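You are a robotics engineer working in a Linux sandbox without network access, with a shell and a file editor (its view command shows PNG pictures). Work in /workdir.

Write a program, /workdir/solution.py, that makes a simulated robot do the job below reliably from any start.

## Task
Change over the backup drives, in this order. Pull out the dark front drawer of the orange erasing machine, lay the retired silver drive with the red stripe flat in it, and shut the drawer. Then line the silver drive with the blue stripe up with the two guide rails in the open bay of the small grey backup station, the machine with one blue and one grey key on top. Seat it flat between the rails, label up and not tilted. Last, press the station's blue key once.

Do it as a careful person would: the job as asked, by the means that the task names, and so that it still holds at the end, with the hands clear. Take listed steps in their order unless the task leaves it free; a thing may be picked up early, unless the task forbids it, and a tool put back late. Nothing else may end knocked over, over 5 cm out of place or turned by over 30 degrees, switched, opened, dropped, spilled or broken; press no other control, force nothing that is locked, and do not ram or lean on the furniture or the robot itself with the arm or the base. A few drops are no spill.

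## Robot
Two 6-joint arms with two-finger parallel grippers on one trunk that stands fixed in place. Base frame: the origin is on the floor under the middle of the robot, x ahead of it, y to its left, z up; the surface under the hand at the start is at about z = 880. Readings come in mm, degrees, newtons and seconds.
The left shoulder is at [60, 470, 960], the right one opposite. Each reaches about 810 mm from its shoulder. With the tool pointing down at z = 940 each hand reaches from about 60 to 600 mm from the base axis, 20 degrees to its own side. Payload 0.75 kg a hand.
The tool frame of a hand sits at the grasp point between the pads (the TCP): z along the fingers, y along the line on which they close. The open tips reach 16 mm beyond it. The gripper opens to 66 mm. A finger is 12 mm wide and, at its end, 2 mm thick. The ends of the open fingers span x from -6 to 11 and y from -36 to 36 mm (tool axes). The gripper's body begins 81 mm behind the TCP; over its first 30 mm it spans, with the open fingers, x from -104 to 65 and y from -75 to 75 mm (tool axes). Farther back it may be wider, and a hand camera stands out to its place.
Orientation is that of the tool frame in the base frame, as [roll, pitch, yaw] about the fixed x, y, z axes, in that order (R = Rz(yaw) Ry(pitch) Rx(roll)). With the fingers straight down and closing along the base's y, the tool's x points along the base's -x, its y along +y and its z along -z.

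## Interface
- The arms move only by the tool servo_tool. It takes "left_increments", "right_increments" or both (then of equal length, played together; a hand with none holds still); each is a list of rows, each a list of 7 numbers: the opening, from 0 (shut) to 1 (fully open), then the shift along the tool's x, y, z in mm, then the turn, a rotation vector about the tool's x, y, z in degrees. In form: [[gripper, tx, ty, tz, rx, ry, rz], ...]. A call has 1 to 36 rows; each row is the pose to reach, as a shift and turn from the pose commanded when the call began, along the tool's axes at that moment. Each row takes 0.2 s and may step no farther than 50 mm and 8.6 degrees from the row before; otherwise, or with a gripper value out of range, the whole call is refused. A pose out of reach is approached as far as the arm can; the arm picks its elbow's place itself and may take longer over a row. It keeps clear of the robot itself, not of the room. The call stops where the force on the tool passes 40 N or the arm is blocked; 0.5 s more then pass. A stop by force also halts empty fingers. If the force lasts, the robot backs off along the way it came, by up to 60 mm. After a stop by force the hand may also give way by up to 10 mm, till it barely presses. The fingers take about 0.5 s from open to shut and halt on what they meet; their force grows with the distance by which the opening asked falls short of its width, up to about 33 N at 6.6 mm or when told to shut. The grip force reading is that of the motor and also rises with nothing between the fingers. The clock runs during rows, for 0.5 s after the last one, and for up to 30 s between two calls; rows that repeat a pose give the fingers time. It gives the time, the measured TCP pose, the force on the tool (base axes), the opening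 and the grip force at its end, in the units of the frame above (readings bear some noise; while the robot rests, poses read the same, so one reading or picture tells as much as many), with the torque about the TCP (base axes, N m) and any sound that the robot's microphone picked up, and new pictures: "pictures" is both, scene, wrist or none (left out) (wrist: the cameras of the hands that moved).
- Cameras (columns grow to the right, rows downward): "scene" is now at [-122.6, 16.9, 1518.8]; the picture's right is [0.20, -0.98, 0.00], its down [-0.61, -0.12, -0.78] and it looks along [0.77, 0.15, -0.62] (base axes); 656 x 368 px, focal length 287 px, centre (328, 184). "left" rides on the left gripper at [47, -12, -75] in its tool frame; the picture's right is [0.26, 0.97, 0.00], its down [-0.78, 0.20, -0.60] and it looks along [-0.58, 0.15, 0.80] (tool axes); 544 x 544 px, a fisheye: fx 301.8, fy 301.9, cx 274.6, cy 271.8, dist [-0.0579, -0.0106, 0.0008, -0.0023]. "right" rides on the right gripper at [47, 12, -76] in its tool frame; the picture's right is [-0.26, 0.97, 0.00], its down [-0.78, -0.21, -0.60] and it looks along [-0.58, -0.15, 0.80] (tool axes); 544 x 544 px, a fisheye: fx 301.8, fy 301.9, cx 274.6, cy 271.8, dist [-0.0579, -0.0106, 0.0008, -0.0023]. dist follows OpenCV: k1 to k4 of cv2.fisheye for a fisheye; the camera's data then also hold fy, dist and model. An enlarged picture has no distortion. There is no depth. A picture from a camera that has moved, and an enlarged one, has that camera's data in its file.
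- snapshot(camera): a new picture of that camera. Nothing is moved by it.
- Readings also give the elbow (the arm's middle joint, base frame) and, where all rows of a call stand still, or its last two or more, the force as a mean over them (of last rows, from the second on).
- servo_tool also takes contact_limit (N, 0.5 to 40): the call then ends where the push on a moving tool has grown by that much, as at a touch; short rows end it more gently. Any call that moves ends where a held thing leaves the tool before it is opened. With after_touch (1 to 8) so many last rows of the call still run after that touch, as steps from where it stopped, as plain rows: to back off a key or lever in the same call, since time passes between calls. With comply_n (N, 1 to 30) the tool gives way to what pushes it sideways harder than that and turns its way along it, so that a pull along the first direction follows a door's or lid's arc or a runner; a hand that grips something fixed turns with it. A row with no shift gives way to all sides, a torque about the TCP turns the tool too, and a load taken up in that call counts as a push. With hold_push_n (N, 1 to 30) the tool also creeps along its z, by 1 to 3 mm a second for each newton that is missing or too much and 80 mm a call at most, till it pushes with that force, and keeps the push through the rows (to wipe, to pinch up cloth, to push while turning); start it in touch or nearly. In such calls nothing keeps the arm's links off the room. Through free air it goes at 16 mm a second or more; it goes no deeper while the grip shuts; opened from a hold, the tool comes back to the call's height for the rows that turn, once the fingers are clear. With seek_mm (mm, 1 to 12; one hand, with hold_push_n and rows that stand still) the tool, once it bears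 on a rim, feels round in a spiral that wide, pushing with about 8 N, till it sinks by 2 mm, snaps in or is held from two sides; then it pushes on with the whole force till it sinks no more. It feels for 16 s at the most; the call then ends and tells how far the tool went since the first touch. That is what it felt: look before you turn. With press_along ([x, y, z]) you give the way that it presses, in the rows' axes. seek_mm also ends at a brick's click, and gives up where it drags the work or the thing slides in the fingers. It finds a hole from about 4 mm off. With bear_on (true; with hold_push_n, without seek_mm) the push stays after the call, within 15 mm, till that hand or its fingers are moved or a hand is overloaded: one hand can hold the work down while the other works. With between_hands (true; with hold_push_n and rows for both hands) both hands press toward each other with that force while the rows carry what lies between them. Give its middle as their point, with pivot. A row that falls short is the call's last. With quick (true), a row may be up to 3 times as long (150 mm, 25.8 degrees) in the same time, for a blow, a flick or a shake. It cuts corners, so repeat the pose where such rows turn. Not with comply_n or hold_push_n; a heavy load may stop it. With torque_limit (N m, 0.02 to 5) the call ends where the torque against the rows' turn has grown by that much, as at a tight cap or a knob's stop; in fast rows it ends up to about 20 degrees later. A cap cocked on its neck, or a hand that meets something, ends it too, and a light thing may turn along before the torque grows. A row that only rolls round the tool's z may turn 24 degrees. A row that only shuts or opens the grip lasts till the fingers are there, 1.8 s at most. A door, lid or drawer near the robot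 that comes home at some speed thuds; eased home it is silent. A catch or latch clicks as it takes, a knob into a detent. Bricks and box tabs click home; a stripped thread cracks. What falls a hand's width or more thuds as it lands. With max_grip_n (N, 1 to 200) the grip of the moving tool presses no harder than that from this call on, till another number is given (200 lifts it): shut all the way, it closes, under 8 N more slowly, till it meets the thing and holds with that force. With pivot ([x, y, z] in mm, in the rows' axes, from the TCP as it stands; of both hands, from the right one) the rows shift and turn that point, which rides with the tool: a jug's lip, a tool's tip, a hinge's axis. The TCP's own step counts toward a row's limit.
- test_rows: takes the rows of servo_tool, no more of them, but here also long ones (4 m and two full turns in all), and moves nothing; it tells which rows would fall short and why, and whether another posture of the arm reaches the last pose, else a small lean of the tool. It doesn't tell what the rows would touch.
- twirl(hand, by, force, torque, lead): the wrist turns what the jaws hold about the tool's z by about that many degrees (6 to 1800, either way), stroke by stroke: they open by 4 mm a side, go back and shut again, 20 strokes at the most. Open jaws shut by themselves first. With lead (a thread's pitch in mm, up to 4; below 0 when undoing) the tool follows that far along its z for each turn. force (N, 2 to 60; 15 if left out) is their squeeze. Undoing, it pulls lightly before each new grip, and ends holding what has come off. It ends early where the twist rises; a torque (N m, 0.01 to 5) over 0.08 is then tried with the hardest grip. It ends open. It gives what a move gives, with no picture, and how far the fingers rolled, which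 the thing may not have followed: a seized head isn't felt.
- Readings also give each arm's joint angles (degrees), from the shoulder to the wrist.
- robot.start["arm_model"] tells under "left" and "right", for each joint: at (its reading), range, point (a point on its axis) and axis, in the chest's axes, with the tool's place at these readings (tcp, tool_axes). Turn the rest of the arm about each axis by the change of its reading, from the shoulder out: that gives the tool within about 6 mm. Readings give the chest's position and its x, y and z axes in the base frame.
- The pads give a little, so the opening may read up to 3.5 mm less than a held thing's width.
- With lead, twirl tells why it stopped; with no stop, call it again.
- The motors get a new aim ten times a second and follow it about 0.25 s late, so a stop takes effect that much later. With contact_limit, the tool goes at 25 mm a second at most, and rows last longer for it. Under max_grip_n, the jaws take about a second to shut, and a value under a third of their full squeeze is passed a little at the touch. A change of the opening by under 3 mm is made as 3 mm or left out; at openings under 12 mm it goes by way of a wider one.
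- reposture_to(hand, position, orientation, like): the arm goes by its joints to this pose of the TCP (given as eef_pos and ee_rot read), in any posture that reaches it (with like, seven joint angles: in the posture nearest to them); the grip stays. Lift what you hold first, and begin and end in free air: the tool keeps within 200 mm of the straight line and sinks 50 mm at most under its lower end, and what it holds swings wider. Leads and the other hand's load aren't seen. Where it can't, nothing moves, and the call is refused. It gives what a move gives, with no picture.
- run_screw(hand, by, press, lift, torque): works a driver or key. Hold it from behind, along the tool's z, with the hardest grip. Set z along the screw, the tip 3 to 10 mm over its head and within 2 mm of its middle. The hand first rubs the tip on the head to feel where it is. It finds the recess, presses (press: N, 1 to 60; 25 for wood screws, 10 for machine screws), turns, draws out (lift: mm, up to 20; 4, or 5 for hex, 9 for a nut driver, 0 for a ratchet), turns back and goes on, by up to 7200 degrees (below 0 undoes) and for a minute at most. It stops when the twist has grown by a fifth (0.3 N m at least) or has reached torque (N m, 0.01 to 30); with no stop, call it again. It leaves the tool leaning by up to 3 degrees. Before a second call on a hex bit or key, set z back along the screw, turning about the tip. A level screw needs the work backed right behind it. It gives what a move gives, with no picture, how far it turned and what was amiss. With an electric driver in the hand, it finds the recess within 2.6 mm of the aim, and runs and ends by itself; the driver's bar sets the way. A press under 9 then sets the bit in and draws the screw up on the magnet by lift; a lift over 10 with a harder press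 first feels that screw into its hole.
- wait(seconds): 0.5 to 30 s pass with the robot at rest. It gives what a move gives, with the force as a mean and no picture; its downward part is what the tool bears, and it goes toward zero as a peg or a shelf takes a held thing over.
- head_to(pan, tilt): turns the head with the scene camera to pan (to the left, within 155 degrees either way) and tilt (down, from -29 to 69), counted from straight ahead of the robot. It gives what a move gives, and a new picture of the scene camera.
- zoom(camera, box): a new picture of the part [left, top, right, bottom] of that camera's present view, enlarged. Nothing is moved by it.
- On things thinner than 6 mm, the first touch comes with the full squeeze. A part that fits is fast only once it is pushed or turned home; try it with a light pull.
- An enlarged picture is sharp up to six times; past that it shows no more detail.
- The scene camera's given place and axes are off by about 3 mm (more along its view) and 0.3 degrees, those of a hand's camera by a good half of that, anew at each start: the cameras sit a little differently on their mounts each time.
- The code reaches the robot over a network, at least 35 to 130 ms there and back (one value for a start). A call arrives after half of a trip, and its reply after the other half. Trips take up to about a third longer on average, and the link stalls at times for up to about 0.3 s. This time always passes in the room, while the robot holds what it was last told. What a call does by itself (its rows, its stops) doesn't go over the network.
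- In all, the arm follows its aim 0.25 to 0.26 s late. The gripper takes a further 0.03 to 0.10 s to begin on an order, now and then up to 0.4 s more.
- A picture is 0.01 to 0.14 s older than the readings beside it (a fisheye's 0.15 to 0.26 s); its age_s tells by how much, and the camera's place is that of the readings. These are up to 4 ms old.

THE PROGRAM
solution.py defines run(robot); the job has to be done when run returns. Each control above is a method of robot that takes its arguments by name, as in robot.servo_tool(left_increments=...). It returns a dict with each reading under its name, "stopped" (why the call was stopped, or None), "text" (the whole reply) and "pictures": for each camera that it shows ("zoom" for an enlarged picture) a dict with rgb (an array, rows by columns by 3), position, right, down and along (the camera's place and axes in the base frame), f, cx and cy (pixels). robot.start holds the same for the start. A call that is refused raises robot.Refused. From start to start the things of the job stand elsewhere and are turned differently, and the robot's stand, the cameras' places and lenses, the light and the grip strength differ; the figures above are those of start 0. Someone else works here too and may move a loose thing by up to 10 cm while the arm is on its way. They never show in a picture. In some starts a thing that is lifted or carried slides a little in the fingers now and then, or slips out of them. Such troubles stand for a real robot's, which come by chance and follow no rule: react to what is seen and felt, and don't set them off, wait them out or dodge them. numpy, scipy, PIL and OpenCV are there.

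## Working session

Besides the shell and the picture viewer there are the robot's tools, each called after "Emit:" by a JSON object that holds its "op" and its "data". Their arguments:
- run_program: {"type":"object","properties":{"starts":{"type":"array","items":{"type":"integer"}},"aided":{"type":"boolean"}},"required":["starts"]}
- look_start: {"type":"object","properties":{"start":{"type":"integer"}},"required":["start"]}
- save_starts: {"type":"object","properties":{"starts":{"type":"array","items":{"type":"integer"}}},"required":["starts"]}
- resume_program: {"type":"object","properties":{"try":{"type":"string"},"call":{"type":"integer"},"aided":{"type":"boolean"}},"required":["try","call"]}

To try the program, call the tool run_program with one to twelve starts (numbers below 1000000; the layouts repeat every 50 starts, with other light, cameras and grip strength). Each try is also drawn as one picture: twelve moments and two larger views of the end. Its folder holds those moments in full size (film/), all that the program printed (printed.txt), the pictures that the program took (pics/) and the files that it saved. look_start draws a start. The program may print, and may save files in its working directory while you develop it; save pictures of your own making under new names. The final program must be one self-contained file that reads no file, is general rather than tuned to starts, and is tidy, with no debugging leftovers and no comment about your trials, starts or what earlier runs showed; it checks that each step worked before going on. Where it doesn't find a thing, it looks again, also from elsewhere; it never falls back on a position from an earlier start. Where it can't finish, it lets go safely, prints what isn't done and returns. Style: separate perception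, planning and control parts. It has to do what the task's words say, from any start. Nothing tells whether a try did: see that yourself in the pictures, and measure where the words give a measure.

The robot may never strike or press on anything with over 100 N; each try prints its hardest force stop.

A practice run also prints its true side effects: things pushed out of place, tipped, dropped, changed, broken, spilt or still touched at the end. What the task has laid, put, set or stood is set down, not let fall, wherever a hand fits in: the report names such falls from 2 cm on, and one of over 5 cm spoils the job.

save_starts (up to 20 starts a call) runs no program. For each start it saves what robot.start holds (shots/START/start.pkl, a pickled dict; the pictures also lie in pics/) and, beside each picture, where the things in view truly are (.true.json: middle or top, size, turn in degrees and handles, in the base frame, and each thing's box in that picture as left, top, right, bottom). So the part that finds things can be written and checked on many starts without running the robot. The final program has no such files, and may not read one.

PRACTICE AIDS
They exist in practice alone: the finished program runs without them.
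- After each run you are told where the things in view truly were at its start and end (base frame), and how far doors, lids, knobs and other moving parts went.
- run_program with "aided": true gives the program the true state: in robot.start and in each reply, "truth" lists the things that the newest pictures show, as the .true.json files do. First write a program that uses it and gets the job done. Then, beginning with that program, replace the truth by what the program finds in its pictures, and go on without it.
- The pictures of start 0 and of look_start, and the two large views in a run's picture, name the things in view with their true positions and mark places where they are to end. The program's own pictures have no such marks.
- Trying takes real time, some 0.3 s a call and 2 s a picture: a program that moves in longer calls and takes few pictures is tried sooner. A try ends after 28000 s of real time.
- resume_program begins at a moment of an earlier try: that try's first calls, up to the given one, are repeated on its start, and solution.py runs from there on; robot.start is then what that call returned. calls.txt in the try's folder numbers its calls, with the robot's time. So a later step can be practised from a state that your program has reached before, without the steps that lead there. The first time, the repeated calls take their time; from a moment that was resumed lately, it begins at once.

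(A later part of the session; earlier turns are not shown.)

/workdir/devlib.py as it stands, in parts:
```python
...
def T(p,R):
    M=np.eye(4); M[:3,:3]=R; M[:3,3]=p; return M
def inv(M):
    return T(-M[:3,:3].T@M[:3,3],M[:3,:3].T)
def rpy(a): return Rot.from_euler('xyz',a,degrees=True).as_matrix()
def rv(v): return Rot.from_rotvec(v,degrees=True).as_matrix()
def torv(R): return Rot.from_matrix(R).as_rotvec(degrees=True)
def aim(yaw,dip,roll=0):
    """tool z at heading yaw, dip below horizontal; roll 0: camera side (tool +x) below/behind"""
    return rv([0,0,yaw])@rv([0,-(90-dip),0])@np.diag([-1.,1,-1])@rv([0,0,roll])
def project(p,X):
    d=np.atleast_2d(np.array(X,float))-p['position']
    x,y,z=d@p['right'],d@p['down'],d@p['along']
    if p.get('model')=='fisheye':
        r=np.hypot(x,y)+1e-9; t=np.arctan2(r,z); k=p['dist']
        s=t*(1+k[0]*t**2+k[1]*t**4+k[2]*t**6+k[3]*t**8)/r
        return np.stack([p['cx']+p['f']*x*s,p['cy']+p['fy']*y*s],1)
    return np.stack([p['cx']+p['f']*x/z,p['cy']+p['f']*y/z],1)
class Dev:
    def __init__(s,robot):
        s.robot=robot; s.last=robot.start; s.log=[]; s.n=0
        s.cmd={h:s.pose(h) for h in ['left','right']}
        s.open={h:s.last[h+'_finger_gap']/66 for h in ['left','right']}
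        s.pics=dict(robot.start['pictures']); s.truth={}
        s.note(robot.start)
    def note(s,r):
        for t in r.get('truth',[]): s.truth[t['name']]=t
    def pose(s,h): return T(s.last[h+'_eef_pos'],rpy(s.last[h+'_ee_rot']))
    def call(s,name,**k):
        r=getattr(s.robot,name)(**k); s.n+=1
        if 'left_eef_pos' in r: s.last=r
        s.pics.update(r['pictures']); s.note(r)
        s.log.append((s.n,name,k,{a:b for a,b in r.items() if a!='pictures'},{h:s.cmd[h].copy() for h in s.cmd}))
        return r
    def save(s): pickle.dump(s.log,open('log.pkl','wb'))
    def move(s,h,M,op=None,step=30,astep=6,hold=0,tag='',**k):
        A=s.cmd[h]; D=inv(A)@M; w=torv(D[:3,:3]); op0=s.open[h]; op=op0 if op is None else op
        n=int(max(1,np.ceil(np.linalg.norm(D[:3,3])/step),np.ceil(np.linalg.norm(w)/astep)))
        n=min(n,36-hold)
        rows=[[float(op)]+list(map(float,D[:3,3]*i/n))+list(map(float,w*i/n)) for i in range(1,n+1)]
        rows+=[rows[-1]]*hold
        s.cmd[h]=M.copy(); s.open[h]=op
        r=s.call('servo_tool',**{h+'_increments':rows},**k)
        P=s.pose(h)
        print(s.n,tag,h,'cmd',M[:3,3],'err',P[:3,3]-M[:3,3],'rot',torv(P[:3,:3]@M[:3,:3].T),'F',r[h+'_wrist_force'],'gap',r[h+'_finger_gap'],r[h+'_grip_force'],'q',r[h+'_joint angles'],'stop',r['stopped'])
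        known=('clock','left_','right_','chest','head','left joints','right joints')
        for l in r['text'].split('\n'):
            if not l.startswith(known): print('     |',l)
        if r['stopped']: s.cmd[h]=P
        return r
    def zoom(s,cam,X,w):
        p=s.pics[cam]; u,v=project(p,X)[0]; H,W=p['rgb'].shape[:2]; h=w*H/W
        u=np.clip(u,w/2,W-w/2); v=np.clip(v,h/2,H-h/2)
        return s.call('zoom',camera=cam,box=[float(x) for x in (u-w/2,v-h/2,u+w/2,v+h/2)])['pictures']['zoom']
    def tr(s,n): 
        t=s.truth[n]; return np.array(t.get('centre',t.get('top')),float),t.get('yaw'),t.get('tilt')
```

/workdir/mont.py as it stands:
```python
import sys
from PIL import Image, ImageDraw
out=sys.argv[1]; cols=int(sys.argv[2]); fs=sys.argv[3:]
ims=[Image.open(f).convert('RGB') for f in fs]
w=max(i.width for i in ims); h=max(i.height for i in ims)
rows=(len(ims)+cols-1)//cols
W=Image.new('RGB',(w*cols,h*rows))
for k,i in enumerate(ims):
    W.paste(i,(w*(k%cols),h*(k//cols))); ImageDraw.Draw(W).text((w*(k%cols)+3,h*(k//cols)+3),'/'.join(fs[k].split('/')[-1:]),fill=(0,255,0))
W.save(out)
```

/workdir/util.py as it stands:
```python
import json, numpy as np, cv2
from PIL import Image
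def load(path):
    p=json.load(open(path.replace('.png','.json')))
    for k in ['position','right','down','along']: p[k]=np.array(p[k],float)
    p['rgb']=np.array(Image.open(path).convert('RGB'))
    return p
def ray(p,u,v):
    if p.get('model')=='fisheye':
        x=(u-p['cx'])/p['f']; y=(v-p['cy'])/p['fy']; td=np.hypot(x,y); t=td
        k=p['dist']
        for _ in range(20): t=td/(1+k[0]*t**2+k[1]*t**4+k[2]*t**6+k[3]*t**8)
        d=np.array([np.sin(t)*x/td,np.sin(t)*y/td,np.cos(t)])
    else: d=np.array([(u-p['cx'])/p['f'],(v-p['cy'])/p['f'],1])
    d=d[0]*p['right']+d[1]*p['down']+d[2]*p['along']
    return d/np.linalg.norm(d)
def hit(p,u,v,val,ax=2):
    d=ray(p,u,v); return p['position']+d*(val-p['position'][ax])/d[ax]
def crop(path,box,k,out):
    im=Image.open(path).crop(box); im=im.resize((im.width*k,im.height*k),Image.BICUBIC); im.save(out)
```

View /workdir/tmp/a.png

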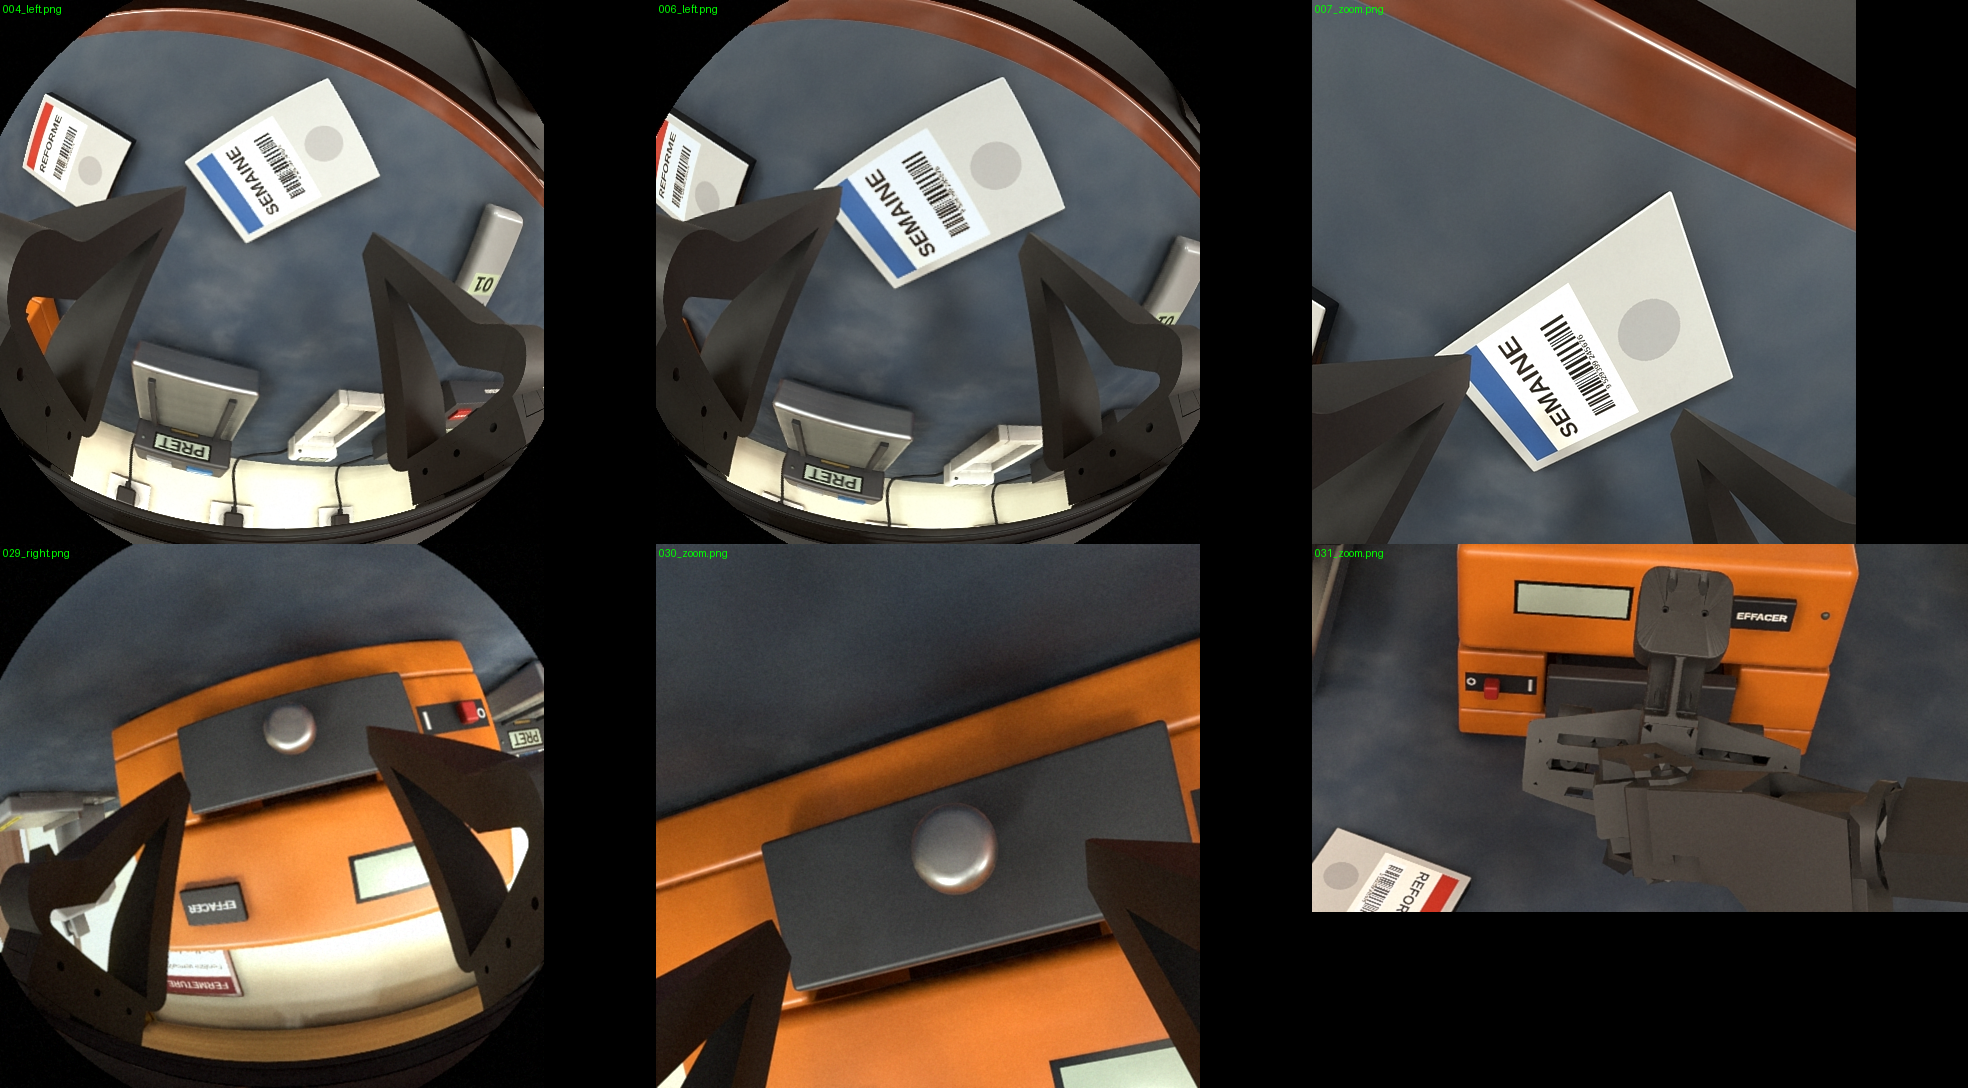

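```bash
cd /workdir; cat > vis0.py <<'E'
from devlib import *
from util import load, ray, hit
from scipy.optimize import least_squares
from scipy.ndimage import map_coordinates, gaussian_filter
def seg(a,b,n): 
    t=(np.arange(n)+.5)/n; a=np.array(a,float); b=np.array(b,float)
    return a+t[:,None]*(b-a), np.tile((b-a)/np.linalg.norm(b-a),(n,1))
def rect(x0,x1,y0,y1,z,step=4):
    c=[(x0,y0,z),(x1,y0,z),(x1,y1,z),(x0,y1,z)]
    o=[seg(c[i],c[(i+1)%4],max(2,int(np.linalg.norm(np.subtract(c[i],c[(i+1)%4]))/step))) for i in range(4)]
    return np.vstack([a for a,b in o]),np.vstack([b for a,b in o])
def app(M,P): return P@M[:3,:3].T+M[:3,3]
def fit(p,M,P,D,dof=6,ranges=(40,20,8,4,3)):
    g=gaussian_filter(p['rgb'].astype(float).mean(2),0.8)
    for rg in ranges:
        u=project(p,app(M,P)); t=project(p,app(M,P+D*.5))-u; t/=np.linalg.norm(t,axis=1)[:,None]
        n=np.stack([t[:,1],-t[:,0]],1)
        s=np.arange(-rg,rg+.01,.5)
        q=u[:,None]+s[None,:,None]*n[:,None]
        v=map_coordinates(g,[q[...,1]-.5,q[...,0]-.5],order=1,mode='nearest')
        gr=np.gradient(v,axis=1)
        # outermost strong rising edge
        k=gr.argmax(1); k=np.clip(k,1,len(s)-2); i=np.arange(len(k))
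        a,b,c=gr[i,k-1],gr[i,k],gr[i,k+1]
        off=s[k]+.5*np.clip(.5*(a-c)/np.minimum(a-2*b+c,-1e-6),-1,1)
        ok=b>4
        tgt=u+off[:,None]*n
        def mk(x):
            if dof==6: return M@T(x[:3],rv(x[3:]))
            return M@T([x[0],x[1],0],rv([0,0,x[2]]))
        f=lambda x:((project(p,app(mk(x),P))-tgt)*n).sum(1)[ok]
        r=least_squares(f,np.zeros(dof),loss='cauchy',f_scale=max(.4,rg/10))
        M=mk(r.x)
    return M,np.median(abs(r.fun)),(abs(r.fun)<1).sum()/len(P)
def corners(p,guess):
    g=p['rgb'].min(2); g2=p['rgb'].max(2)
    m=((g2>150)).astype('uint8'); m=cv2.morphologyEx(m,cv2.MORPH_CLOSE,np.ones((3,3)))
    cs,_=cv2.findContours(m,cv2.RETR_EXTERNAL,cv2.CHAIN_APPROX_NONE)
    c=min([c for c in cs if cv2.contourArea(c)>1500],key=lambda c:np.linalg.norm(c[:,0].mean(0)-guess))
    return c[:,0].mean(0)
if __name__=='__main__':
    P,D=rect(-35,35,-50,50,0)
    p=load('runs/003_start0/pics/003_zoom.png')
    for c,y in [([291,269,889.5],-131),([316,112,889.5],160)]:
        M,e,k=fit(p,T(c,rv([0,0,y])),P,D,6,(15,8,4,3)); print(M[:3,3],Rot.from_matrix(M[:3,:3]).as_euler('xyz',True),e,k)
        M,e,k=fit(p,T(c,rv([0,0,y])),P,D,3,(15,8,4,3)); print(M[:3,3],Rot.from_matrix(M[:3,:3]).as_euler('xyz',True),e,k)
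    log=pickle.load(open('runs/004_start0/log.pkl','rb'))
    for i,(f,fz) in enumerate(zip([2,4,6,9,11,14,17,19,22],[3,5,7,10,13,16,18,21,23])):
        c,y=([291,269,889.5],-131) if i<6 else ([316,112,889.5],160)
        M0=T(c,rv([0,0,y]))
        r=log[1+2*i][3]; H=T(r['left_eef_pos'],rpy(r['left_ee_rot']))
        for name in [f'{f:03d}_left',f'{fz:03d}_zoom']:
            p=load(f'runs/004_start0/pics/{name}.png')
            if 'left' in name:
                cc=corners(p,project(p,c)[0]); M=T(hit(p,*cc,889.5),M0[:3,:3])
            M,e,k=fit(p,M,P,D,6,(14,10,8,4,3) if 'left' in name else (6,4,3))
            Ht=M0@inv(M)@H
            print(name,'read',H[:3,3],'true-read',Ht[:3,3]-H[:3,3],torv(Ht[:3,:3]@H[:3,:3].T),round(e,2),round(k,2))
        if i==1:
            gx,gy=np.meshgrid(np.arange(-40,40,.125)+.0625,np.arange(55,-55,-.125)-.0625)
            u=project(p,app(M,np.stack([gx.ravel(),gy.ravel(),0*gx.ravel()],1))).reshape(*gx.shape,2).astype('float32')-.5
            im=cv2.remap(p['rgb'],u[...,0],u[...,1],cv2.INTER_LINEAR); cv2.imwrite('tmp/a.png',im[...,::-1])
E
python3 vis0.py
```

```text
[289.8 270.9 887.8] [  -0.5    0.3 -130.8] 0.04571378060849021 1.0
[288.7 270.2 889.5] [   0.     0.  -131.2] 0.1410117317630323 1.0
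[314.6 113.9 887. ] [ -0.2  -0.2 160.2] 0.0560322406879816 1.0
[313.  113.6 889.5] [  0.    0.  160.1] 0.2756012567911189 1.0
002_left read [ 292.3  268.  1039.8] true-read [-2.  -4.8 -0.6] [-0.3  0.3  2.9] 0.06 1.0
003_zoom read [ 292.3  268.  1039.8] true-read [-0.4 -3.9 -1. ] [-0.8  1.   2.8] 0.05 1.0
004_left read [291.9 268.2 989.4] true-read [-1.6 -4.  -0.9] [-0.4  0.3  3. ] 0.06 1.0
005_zoom read [291.9 268.2 989.4] true-read [-1.4 -3.7 -0.8] [-0.7  0.6  2.9] 0.05 1.0
006_left read [292.  267.2 941.2] true-read [-1.4 -3.3 -0.9] [-0.5  0.4  3.2] 0.07 0.95
007_zoom read [292.  267.2 941.2] true-read [-1.5 -3.4 -0.9] [-0.7  0.5  3.1] 0.06 0.94
009_left read [291.  268.2 939.1] true-read [-2.8 -2.2 -0.8] [-0.5  0.3  3.2] 0.06 1.0
010_zoom read [291.  268.2 939.1] true-read [-2.8 -2.3 -0.9] [-0.5  0.4  3.2] 0.04 1.0
011_left read [291.9 268.4 938. ] true-read [-3.1 -0.5 -0.7] [-0.5  0.3  3.1] 0.05 0.96
013_zoom read [291.9 268.4 938. ] true-read [-3.1 -0.5 -0.8] [-0.5  0.4  3.1] 0.06 0.96
014_left read [291.7 268.5 937.6] true-read [ 0.1 -3.1 -0.8] [-0.7  0.3  3.1] 0.06 0.87
016_zoom read [291.7 268.5 937.6] true-read [ 0.2 -3.2 -0.9] [-0.7  0.3  3.1] 0.09 0.87
017_left read [317.7 115.  935. ] true-read [-1.2 -2.8 -1.5] [-0.6  0.6  2.9] 0.06 0.92
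018_zoom read [317.7 115.  935. ] true-read [-1.3 -2.8 -1.6] [-0.8  0.5  2.9] 0.06 0.92
019_left read [315.6 113.  936.9] true-read [-3.4 -0.5 -1.6] [-0.5  0.3  3. ] 0.06 0.93
021_zoom read [315.6 113.  936.9] true-read [-3.5 -0.5 -1.6] [-0.4  0.3  2.9] 0.07 0.9
022_left read [316.  113.2 969.3] true-read [-1.7 -2.8 -1.3] [-0.6  0.4  2.8] 0.08 0.98
023_zoom read [316.  113.2 969.3] true-read [-1.8 -2.7 -1.4] [-0.8  0.4  2.7] 0.05 0.98
```

View /workdir/tmp/a.png

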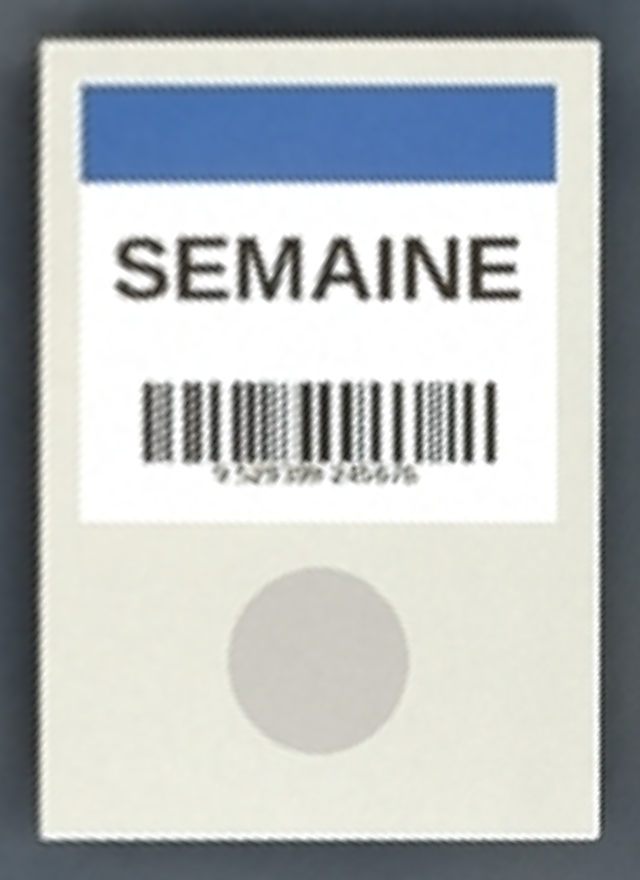

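```bash
cd /workdir; cat > mk.py <<'E'
import sys,pickle
src=open('devlib.py').read()
if len(sys.argv)>1:
    log=pickle.load(open(f'runs/{sys.argv[1]}/log.pkl','rb')); n=int(sys.argv[2])
    e=[l for l in log if l[0]==n][0]
    src+=f"\nRESUME=dict(n={n},cmd={ {h:m.tolist() for h,m in e[4].items()} })\n"
else: src+="\nRESUME=None\n"
open('solution.py','w').write(src+open('exp.py').read())
E
python3 - <<'E'
s=open('/workdir/devlib.py').read()
s=s.replace("        s.note(robot.start)\n","""        s.note(robot.start)
        if RESUME:
            s.n=RESUME['n']; s.cmd={h:np.array(m) for h,m in RESUME['cmd'].items()}
""")
s=s.replace("        s.pics.update(r['pictures']); s.note(r)\n","""        s.pics.update({a:b for a,b in r['pictures'].items()}); s.note(r)
        for c,p in r['pictures'].items():
            cv2.imwrite(f'c{s.n:03d}_{c}.png',p['rgb'][...,::-1]); json.dump({a:(b.tolist() if hasattr(b,'tolist') else b) for a,b in p.items() if a!='rgb'},open(f'c{s.n:03d}_{c}.json','w'))
""")
s=s.replace("    def save(s)","    def save(s)")
s=s.replace("        if r['stopped']: s.cmd[h]=P\n","        if r['stopped']: s.cmd[h]=P; s.log[-1][4][h]=P\n")
s=s.replace("class Dev:","RESUME=None\nclass Dev:")
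open('/workdir/devlib.py','w').write(s)
E
cat > exp.py <<'E'
def run(robot):
    d=Dev(robot)
    d.call('snapshot',camera='scene')
    knob=np.array(d.truth['degausser tray']['handles'][0])
    R=aim(0,35)
    d.move('right',T(knob-R[:,2]*2,R),op=.7,pictures='wrist',hold=2,step=15)
    d.move('right',d.cmd['right'],op=0,pictures='wrist',hold=3)
    for x in [10,20,40,100,140,150]:
        d.move('right',T(knob-R[:,2]*2-[x,0,0],R),step=10,pictures='wrist'); print(d.truth['degausser tray']['now'])
    d.move('right',d.cmd['right'],op=.8,hold=2)
    d.move('right',T(knob-R[:,2]*60-[150,0,0],R))
    d.move('right',T([200,-330,1100],aim(0,70)),pictures='scene')
    d.zoom('scene',knob-[60,0,0],170)
    d.move('left',T([370,30,1060],aim(-90,70)),pictures='wrist')
    d.zoom('left',knob-[60,0,20],300)
    b,yb,_=d.tr('weekly backup drive')
    R=aim(yb+180,90)
    d.move('left',T(b+[2,3,60],R),op=.8)
    d.move('left',T(b+[2,3,10],R),step=5,contact_limit=5,pictures='wrist')
    d.move('left',d.cmd['left'],hold=5,hold_push_n=6,pictures='wrist')
    d.cmd['left']=d.pose('left')
    M=d.cmd['left'].copy(); M[1,3]+=30
    d.move('left',M,step=5,hold_push_n=6,pictures='wrist'); print(d.tr('weekly backup drive'))
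    M=M@T([0,0,0],rv([0,0,45]))
    d.move('left',M,step=5,hold_push_n=6,pictures='wrist'); print(d.tr('weekly backup drive'))
    d.save()
E
python3 mk.py 004_start0 25
```

```text
(no output)
```

Emit:
{"op": "resume_program", "data": {"try": "004_start0", "call": 25, "aided": true}}

```text
start 0: the program ran to its end; ended at 74 s after 20 calls; force stops 0; side effects: drive week is still touched; picture: runs/005_start0/film.png
truly, at the start (base frame, mm): degausser tray middle [506.0, -50.0, 928.0], slid to 0.0 (shut 0.0, open 145.0); retired drive middle [316.0, 112.0, 885.0], turned 160.0 degrees; weekly backup drive middle [291.0, 269.0, 885.0], turned -131.0 degrees; backup station bay top [577.0, 250.0, 920.0], turned -90.0 degrees; backup station backup key middle [665.0, 278.0, 968.0], slid to -0.0 (shut 0.0, open 2.0); drive crusher lever middle [506.0, -420.0, 1241.0], turned to -0.0 degrees (shut 0.0, open 52.0); voice recorder middle [305.0, 460.0, 889.0], turned -76.0 degrees; drive crusher ram middle [540.0, -420.0, 972.0], slid to 0.0 (shut 0.0, open 30.0); backup station middle [595.0, 250.0, 922.0], turned -90.0 degrees; backup station verify key middle [665.0, 222.0, 968.0], slid to -0.0 (shut 0.0, open 2.0); microfiche drawer middle [392.0, 171.0, 740.0], slid to 0.0 (shut 0.0, open 343.0); recorder charger middle [601.0, 450.0, 900.0], turned -90.0 degrees; degausser erase key middle [462.0, -120.0, 1015.0], slid to -0.0 (shut 0.0, open 2.0); dictation deck erase key middle [490.0, 595.0, 928.0], slid to -0.0 (shut 0.0, open 2.0); degausser middle [595.0, -50.0, 965.0], turned -90.0 degrees
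truly, at the end (base frame, mm): degausser tray middle [361.0, -50.0, 928.0], slid to 145.0 (shut 0.0, open 145.0); retired drive middle [316.0, 112.0, 885.0], turned 160.0 degrees; degausser tray inside top [399.0, -50.0, 919.0], turned -90.0 degrees; weekly backup drive middle [299.0, 275.0, 885.0], turned -136.0 degrees; backup station bay top [577.0, 250.0, 920.0], turned -90.0 degrees; backup station backup key middle [665.0, 278.0, 968.0], slid to -0.0 (shut 0.0, open 2.0); voice recorder middle [305.0, 460.0, 889.0], turned -76.0 degrees; microfiche drawer middle [392.0, 171.0, 740.0], slid to 0.0 (shut 0.0, open 343.0); degausser power switch middle [459.0, 51.0, 938.0], slid to 0.0 (shut 0.0, open 12.0); index d drawer middle [404.0, 547.0, 742.0], slid to 0.0 (shut 0.0, open 343.0); backup station middle [595.0, 250.0, 922.0], turned -90.0 degrees; degausser erase key middle [462.0, -120.0, 1015.0], slid to -0.0 (shut 0.0, open 2.0); drive crusher lever middle [506.0, -420.0, 1241.0], turned to -0.0 degrees (shut 0.0, open 52.0); cassette drawer middle [392.0, 171.0, 595.0], slid to 0.0 (shut 0.0, open 343.0); dictation cassette middle [275.0, 650.0, 884.0], turned -102.0 degrees; recorder charger middle [601.0, 450.0, 900.0], turned -90.0 degrees
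truly, parts that move: degausser tray slides from 0 (shut) to 145 (open) mm: 0 at the start, 0 to 145 on the way, 145 at the end; backup station backup key slides from 0 (shut) to 2 (open) mm: -0 at the start, -0 to -0 on the way, -0 at the end; drive crusher lever turns from 0 (shut) to 52 (open) degrees: -0 at the start, -0 to -0 on the way, -0 at the end; drive crusher ram slides from 0 (shut) to 30 (open) mm: 0 at the start, 0 to 0 on the way, 0 at the end; backup station verify key slides from 0 (shut) to 2 (open) mm: -0 at the start, -0 to -0 on the way, -0 at the end; microfiche drawer slides from 0 (shut) to 343 (open) mm: 0 at the start, 0 to 0 on the way, 0 at the end; degausser erase key slides from 0 (shut) to 2 (open) mm: -0 at the start, -0 to -0 on the way, -0 at the end; dictation deck erase key slides from 0 (shut) to 2 (open) mm: -0 at the start, -0 to -0 on the way, -0 at the end
 [-1.  -0.7  1.4] F [10.6, 24.4, 0.6] gap 17.7 32.8 q [68.9, 28.6, 0.0, 91.8, -66.6, 56.7, 105.2] stop None
38.8
32  right cmd [327.4 -50.  937.1] err [ 3.4  6.2 -6.7] rot [-1.3 -1.1  1.1] F [7.9, 22.0, 1.8] gap 17.7 33.4 q [76.1, 26.1, 0.0, 96.5, -65.8, 61.9, 110.6] stop None
96.2
33  right cmd [287.4 -50.  937.1] err [ 2.3  6.1 -7.2] rot [-1.  -1.1  1.3] F [5.8, 25.4, -0.2] gap 17.7 32.9 q [81.4, 24.7, 0.0, 98.9, -64.5, 65.2, 113.8] stop None
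136.9
34  right cmd [277.4 -50.  937.1] err [ 4.2  6.2 -7.1] rot [-1.  -1.1  1.3] F [10.3, 26.2, 0.0] gap 17.7 33.1 q [82.5, 24.6, 0.0, 99.2, -64.1, 66.0, 114.4] stop None
145.0
35  right cmd [277.4 -50.  937.1] err [ 4.3  6.3 -7.1] rot [-1.1 -1.1  1.4] F [0.3, -4.8, -0.2] gap 52.7 0.2 q [82.5, 24.6, 0.0, 99.2, -64.1, 66.0, 114.3] stop None
36  right cmd [229.9 -50.  970.4] err [  1.1  -0.3 -22. ] rot [-3.1 -0.7  0.1] F [0.9, -1.0, -8.9] gap 52.7 0.1 q [89.2, 22.2, 0.0, 98.8, -59.2, 74.1, 113.1] stop None
37  right cmd [ 200. -330. 1100.] err [-1.   0.3 -6.9] rot [-1.8 -0.5  0.3] F [0.3, 2.3, -8.3] gap 52.7 0.1 q [64.7, -37.4, 0.0, 118.7, -19.2, 91.2, 62.4] stop None
39  left cmd [ 370.   30. 1060.] err [-0.9  0.4  0.1] rot [ 0.3 -0.3  0.4] F [-15.2, 19.3, -9.9] gap 66.0 0.1 q [50.4, 26.4, 0.0, 54.9, 12.1, 83.3, -39.0] stop None
41  left cmd [293. 272. 945.] err [ 1.5 -2.5 -2.6] rot [ 0.4  0.5 -0.6] F [10.9, -10.6, -1.6] gap 53.0 0.0 q [40.5, -4.4, 0.0, 118.3, 0.1, 66.7, 88.8] stop None
42  left cmd [293. 272. 895.] err [-0.8 -0.7 38.5] rot [0.2 0.2 0.1] F [-4.0, 1.5, -5.1] gap 53.0 0.1 q [40.5, -4.4, 0.0, 120.1, 0.1, 64.5, 89.5] stop stopped in row 5 (left hand): the force on the tool changed by as much as was asked; the commanded pose now lies on the row's line, as far along as the tool got
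     | stopped in row 5 (left hand): the force on the tool changed by as much as was asked; the commanded pose now lies on the row's line, as far along as the tool got
43  left cmd [292.2 271.3 933.5] err [ 1.4 -1.2 -7. ] rot [-0.7 -0.8  0. ] F [1.5, -1.5, 6.9] gap 53.0 0.1 q [40.5, -4.1, 0.0, 121.3, 0.1, 61.9, 89.5] stop None
44  left cmd [293.6 300.1 926.5] err [  0.1  -2.1 -20.7] rot [ 0.5  0.9 -0.2] F [9.9, -10.6, 3.9] gap 53.0 0.0 q [36.2, -4.5, 0.0, 126.3, 0.2, 58.4, 85.0] stop None
(array([291., 269., 885.]), -131.0, 0)
45  left cmd [293.6 300.1 926.5] err [ -0.4  -2.6 -20.3] rot [-0.2  0.4  0.5] F [3.1, -7.4, 13.8] gap 53.0 0.0 q [36.2, -5.0, 0.0, 126.9, 0.5, 57.6, 40.5] stop None
(array([299., 275., 885.]), -136.0, 0)
```

```bash
cd /workdir; P=runs/005_start0; head -12 $P/printed.txt | cut -c1-220; python3 mont.py tmp/a.png 3 $P/c028_right.png $P/c038_zoom.png $P/c040_zoom.png $P/c039_left.png $P/c044_left.png $P/c045_left.png
```

```text
27  right cmd [427.4 -50.  937.1] err [-1.  -4.2 -5.8] rot [-1.6 -0.2 -0.1] F [-7.4, -14.1, 2.2] gap 45.9 0.0 q [64.2, 30.2, 0.0, 88.5, -65.8, 55.0, 101.2] stop None
28  right cmd [427.4 -50.  937.1] err [-6.3  6.4 -5.8] rot [-1.1 -0.1  1.6] F [-6.1, -6.4, 0.7] gap 17.7 32.7 q [65.1, 30.5, 0.0, 87.9, -65.7, 54.1, 100.8] stop None
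29  right cmd [417.4 -50.  937.1] err [ 1.3  6.4 -5.8] rot [-1.1 -0.5  1.4] F [8.6, 16.5, 2.3] gap 17.7 34.0 q [65.4, 30.5, 0.0, 88.1, -66.1, 54.6, 101.6] stop None
8.5
30  right cmd [407.4 -50.  937.1] err [ 1.5  6.4 -6.2] rot [-1.2 -0.7  1.3] F [9.7, 21.2, 2.1] gap 17.7 32.7 q [66.6, 30.0, 0.0, 89.3, -66.5, 55.5, 102.9] stop None
18.1
31  right cmd [387.4 -50.  937.1] err [ 1.   6.3 -6.4] rot [-1.  -0.7  1.4] F [10.6, 24.4, 0.6] gap 17.7 32.8 q [68.9, 28.6, 0.0, 91.8, -66.6, 56.7, 105.2] stop None
38.8
32  right cmd [327.4 -50.  937.1] err [ 3.4  6.2 -6.7] rot [-1.3 -1.1  1.1] F [7.9, 22.0, 1.8] gap 17.7 33.4 q [76.1, 26.1, 0.0, 96.5, -65.8, 61.9, 110.6] stop None
96.2
33  right cmd [287.4 -50.  937.1] err [ 2.3  6.1 -7.2] rot [-1.  -1.1  1.3] F [5.8, 25.4, -0.2] gap 17.7 32.9 q [81.4, 24.7, 0.0, 98.9, -64.5, 65.2, 113.8] stop None
136.9
```

View /workdir/tmp/a.png

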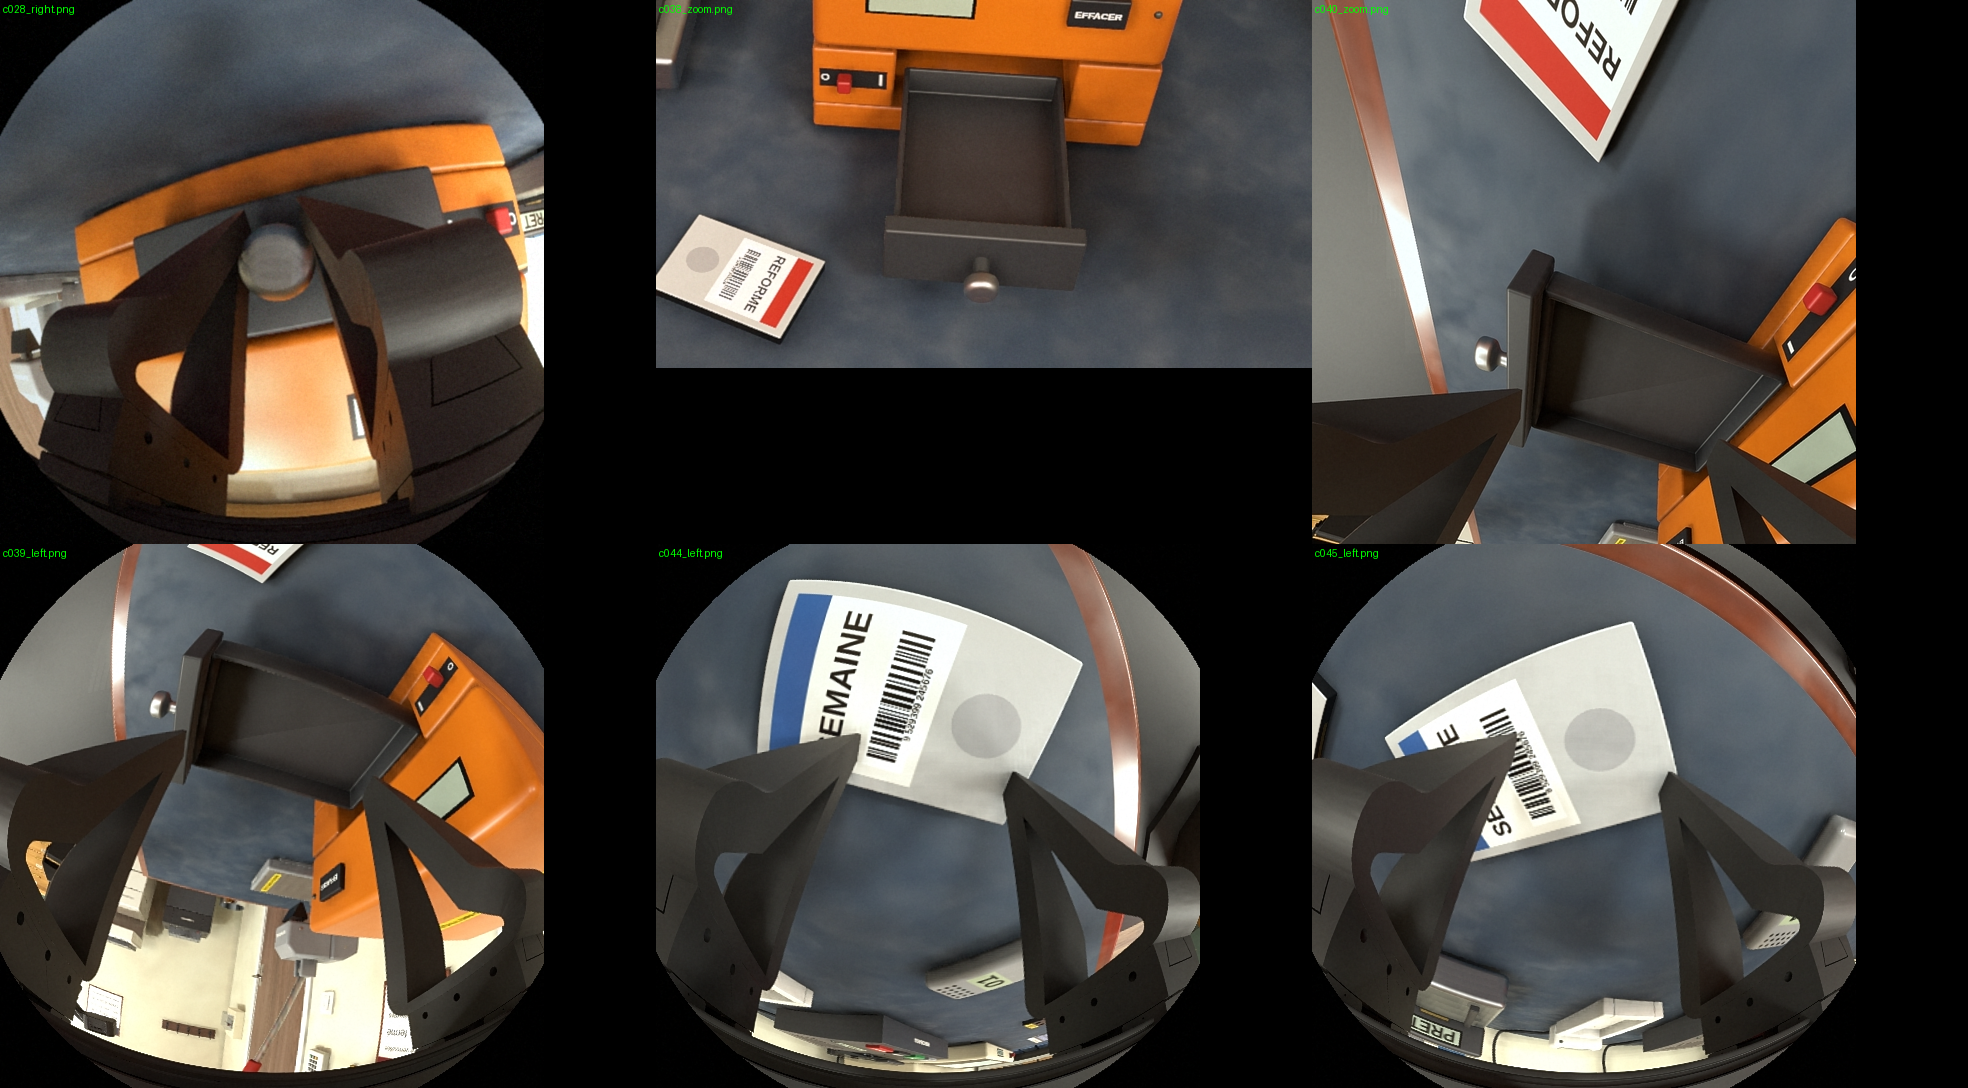

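```bash
cd /workdir; python3 -c "
from vis0 import *
log=pickle.load(open('runs/005_start0/log.pkl','rb'))
print([t for t in log[-1][3]['truth'] if 'tray' in t['name']])
im=cv2.imread('runs/005_start0/c038_zoom.png')[0:330,130:520].astype(float); im=(255*(im/255)**.55).astype('uint8')
a=cv2.resize(im,None,fx=3,fy=3,interpolation=cv2.INTER_CUBIC)
im=cv2.imread('runs/005_start0/c040_zoom.png')[200:530,140:544].astype(float); im=(255*(im/255)**.55).astype('uint8')
b=cv2.resize(im,None,fx=3,fy=3,interpolation=cv2.INTER_CUBIC)
cv2.imwrite('tmp/a.png',a)
"
```

```text
[{'name': 'degausser tray', 'centre': [361.0, -50.0, 928.0], 'handles': [[284.0, -50.0, 936.0]], 'moves': 'slides', 'axis': [-1.0, 0.0, 0.0], 'now': 145.0, 'shut_open': [0.0, 145.0]}, {'name': 'degausser tray inside', 'top': [399.0, -50.0, 919.0], 'size': [104.0, 148.0], 'yaw': -90.0}]
```

View /workdir/tmp/a.png

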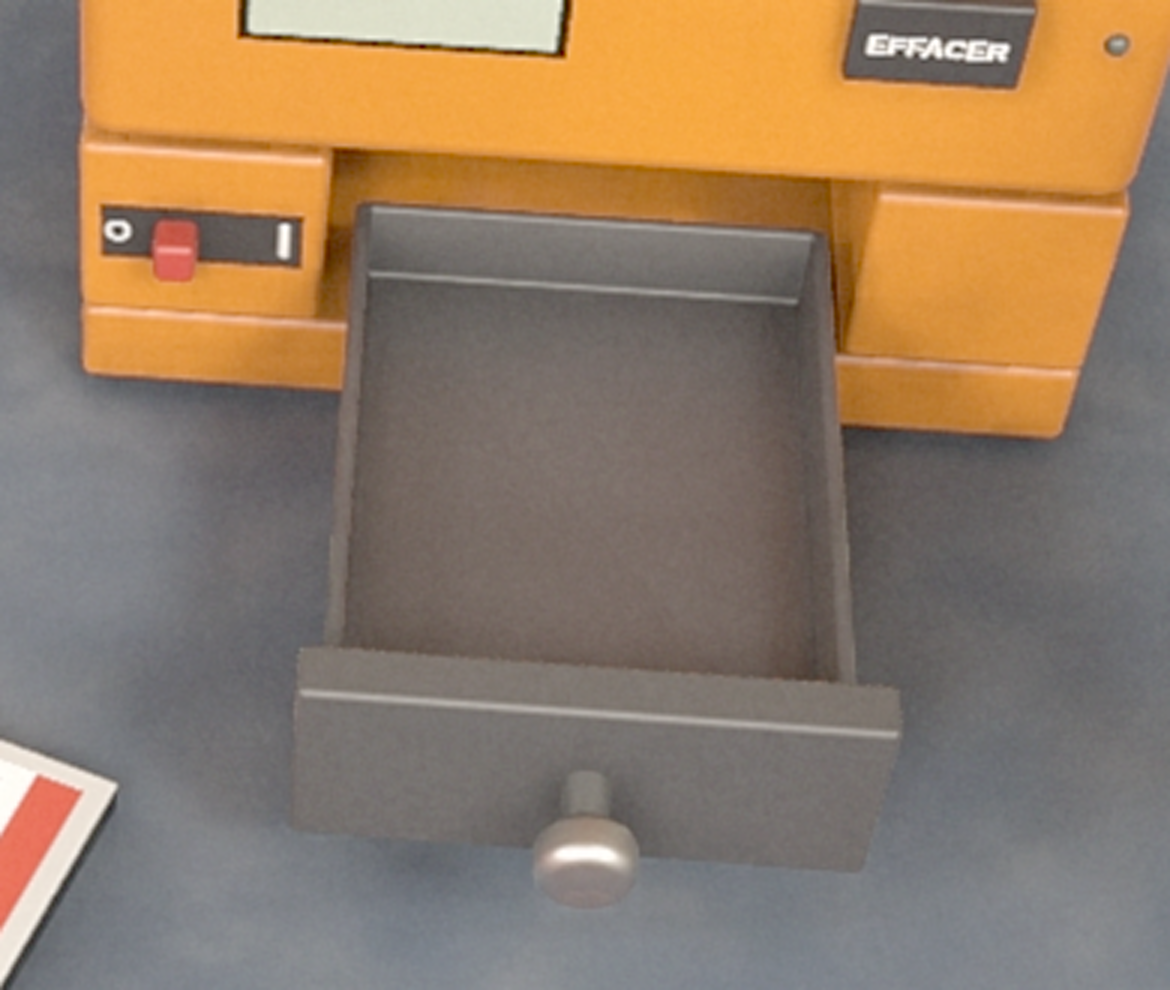

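```bash
cd /workdir; python3 -c "
from vis0 import *
p=load('runs/005_start0/c038_zoom.png')
P,D=rect(-35,35,-50,50,0)
M,e,k=fit(p,T([316,112,889.5],rv([0,0,160])),P,D,6,(10,8,4,3)); print(M[:3,3],e,k)
p['position']+=np.array([316,112,889.5])-M[:3,3]
f=lambda u,v:(130+u/3,v/3)
for n,uv,val,ax in [('floor back l',(370,275),919,2),('floor back r',(798,302),919,2),('wall back top l',(370,208),473,0),('wall back top r',(813,237),473,0),('body bl',(85,374),465,0),('body br',(1060,437),465,0),('ledge l',(90,311),465,0),('block top l',(330,152),465,0),('block top r',(883,196),465,0),('knob',(586,875),279,0),('neck',(588,790),307,0)]:
    print(n,hit(p,*f(*uv),val,ax))
for x in [303,307,310,313]:
  print(x,[hit(p,*f(*uv),x,0) for uv in [(297,692),(901,735),(292,828),(864,870)]],hit(p,*f(588,793),x,0))
for z in [940,945,950,955,960]:
  print(z,[hit(p,*f(*uv),z) for uv in [(326,646),(342,646),(838,682),(857,684),(300,648),(898,688)]])
"
```

```text
[314.6 113.3 888.2] 0.05321694276093942 0.9642857142857143
floor back l [474.    2.8 919. ]
floor back r [ 473.6 -103.7  919. ]
wall back top l [473.    3.9 942.7]
wall back top r [ 473.  -104.   941.8]
body bl [465.   74.2 886.4]
body br [ 465.  -174.3  885.6]
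ledge l [465.   72.6 909.3]
block top l [465.   14.3 967.5]
block top r [ 465.  -116.8  963.8]
knob [279.  -49.6 939.7]
neck [307.  -50.7 932. ]
303 [array([303. ,  12.6, 963.9]), array([ 303. , -111.8,  963.2]), array([303. ,  12.1, 916.3]), array([ 303. , -112. ,  915.6])] [303.  -50.3 936.2]
307 [array([307. ,  12.7, 958.9]), array([ 307. , -112.9,  958.1]), array([307. ,  12.2, 910.9]), array([ 307. , -113. ,  910.1])] [307.  -50.8 931. ]
310 [array([310. ,  12.7, 955.2]), array([ 310. , -113.7,  954.4]), array([310. ,  12.2, 906.8]), array([ 310. , -113.9,  906. ])] [310.  -51.2 927. ]
313 [array([313. ,  12.8, 951.4]), array([ 313. , -114.5,  950.6]), array([313. ,  12.3, 902.8]), array([ 313. , -114.7,  902. ])] [313.  -51.6 923.1]
940 [array([335.6,   7.4, 940. ]), array([335.9,   3.9, 940. ]), array([ 335., -104.,  940.]), array([ 334.8, -108.1,  940. ]), array([334.5,  13. , 940. ]), array([ 334.5, -116.9,  940. ])]
945 [array([331.4,   7.3, 945. ]), array([331.7,   3.9, 945. ]), array([ 330.9, -103. ,  945. ]), array([ 330.7, -107.1,  945. ]), array([330.4,  12.9, 945. ]), array([ 330.4, -115.8,  945. ])]
950 [array([327.3,   7.3, 950. ]), array([327.6,   3.9, 950. ]), array([ 326.8, -102.1,  950. ]), array([ 326.6, -106.1,  950. ]), array([326.3,  12.9, 950. ]), array([ 326.2, -114.7,  950. ])]
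955 [array([323.2,   7.3, 955. ]), array([323.5,   3.9, 955. ]), array([ 322.7, -101.1,  955. ]), array([ 322.5, -105.1,  955. ]), array([322.2,  12.8, 955. ]), array([ 322.1, -113.6,  955. ])]
960 [array([319.1,   7.3, 960. ]), array([319.4,   3.9, 960. ]), array([ 318.6, -100.1,  960. ]), array([ 318.4, -104.1,  960. ]), array([318.1,  12.7, 960. ]), array([ 318. , -112.6,  960. ])]
```

```bash
cd /workdir; tail -8 runs/005_start0/calls.txt | tr '\n' ';'; cat > exp.py <<'E'
def run(robot):
    d=Dev(robot)
    d.call('snapshot',camera='scene')
    b,yb,_=d.tr('weekly backup drive')
    R=aim(yb+180,90)
    d.move('left',T(b+[0,3,60],R),op=.85)
    for z in [30,20,15,10,5]:
        d.move('left',T(b+[0,3,z],R),step=5,hold=2,pictures='wrist')
    def st(): 
        t=d.tr('weekly backup drive'); print('     drive',t,'hand',d.pose('left')[:3,3],round(d.last['left_ee_rot'][2]-180+180-180,1))
    st()
    M=d.cmd['left'].copy(); M[0,3]+=30
    d.move('left',M,step=5,pictures='wrist'); st()
    M=M@T([0,0,0],rv([0,0,45]))
    d.move('left',M,step=5,pictures='wrist'); st()
    M=M.copy(); M[1,3]-=30
    d.move('left',M,step=5,pictures='wrist'); st()
    M=M.copy(); M[0,3]-=60
    d.move('left',M,step=5,pictures='wrist'); st()
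    M=M@T([0,0,0],rv([0,0,90]))
    d.move('left',M,step=5,pictures='wrist'); st()
    M=M.copy(); M[2,3]+=50
    d.move('left',M,step=5,pictures='wrist'); st()
    d.save()
E
python3 mk.py 005_start0 40
```

```text
38 56.9 s zoom;39 60.8 s servo_tool;40 61.1 s zoom;41 66.7 s servo_tool;42 68.3 s servo_tool;43 70.1 s servo_tool;44 72.0 s servo_tool;45 74.2 s servo_tool;
```

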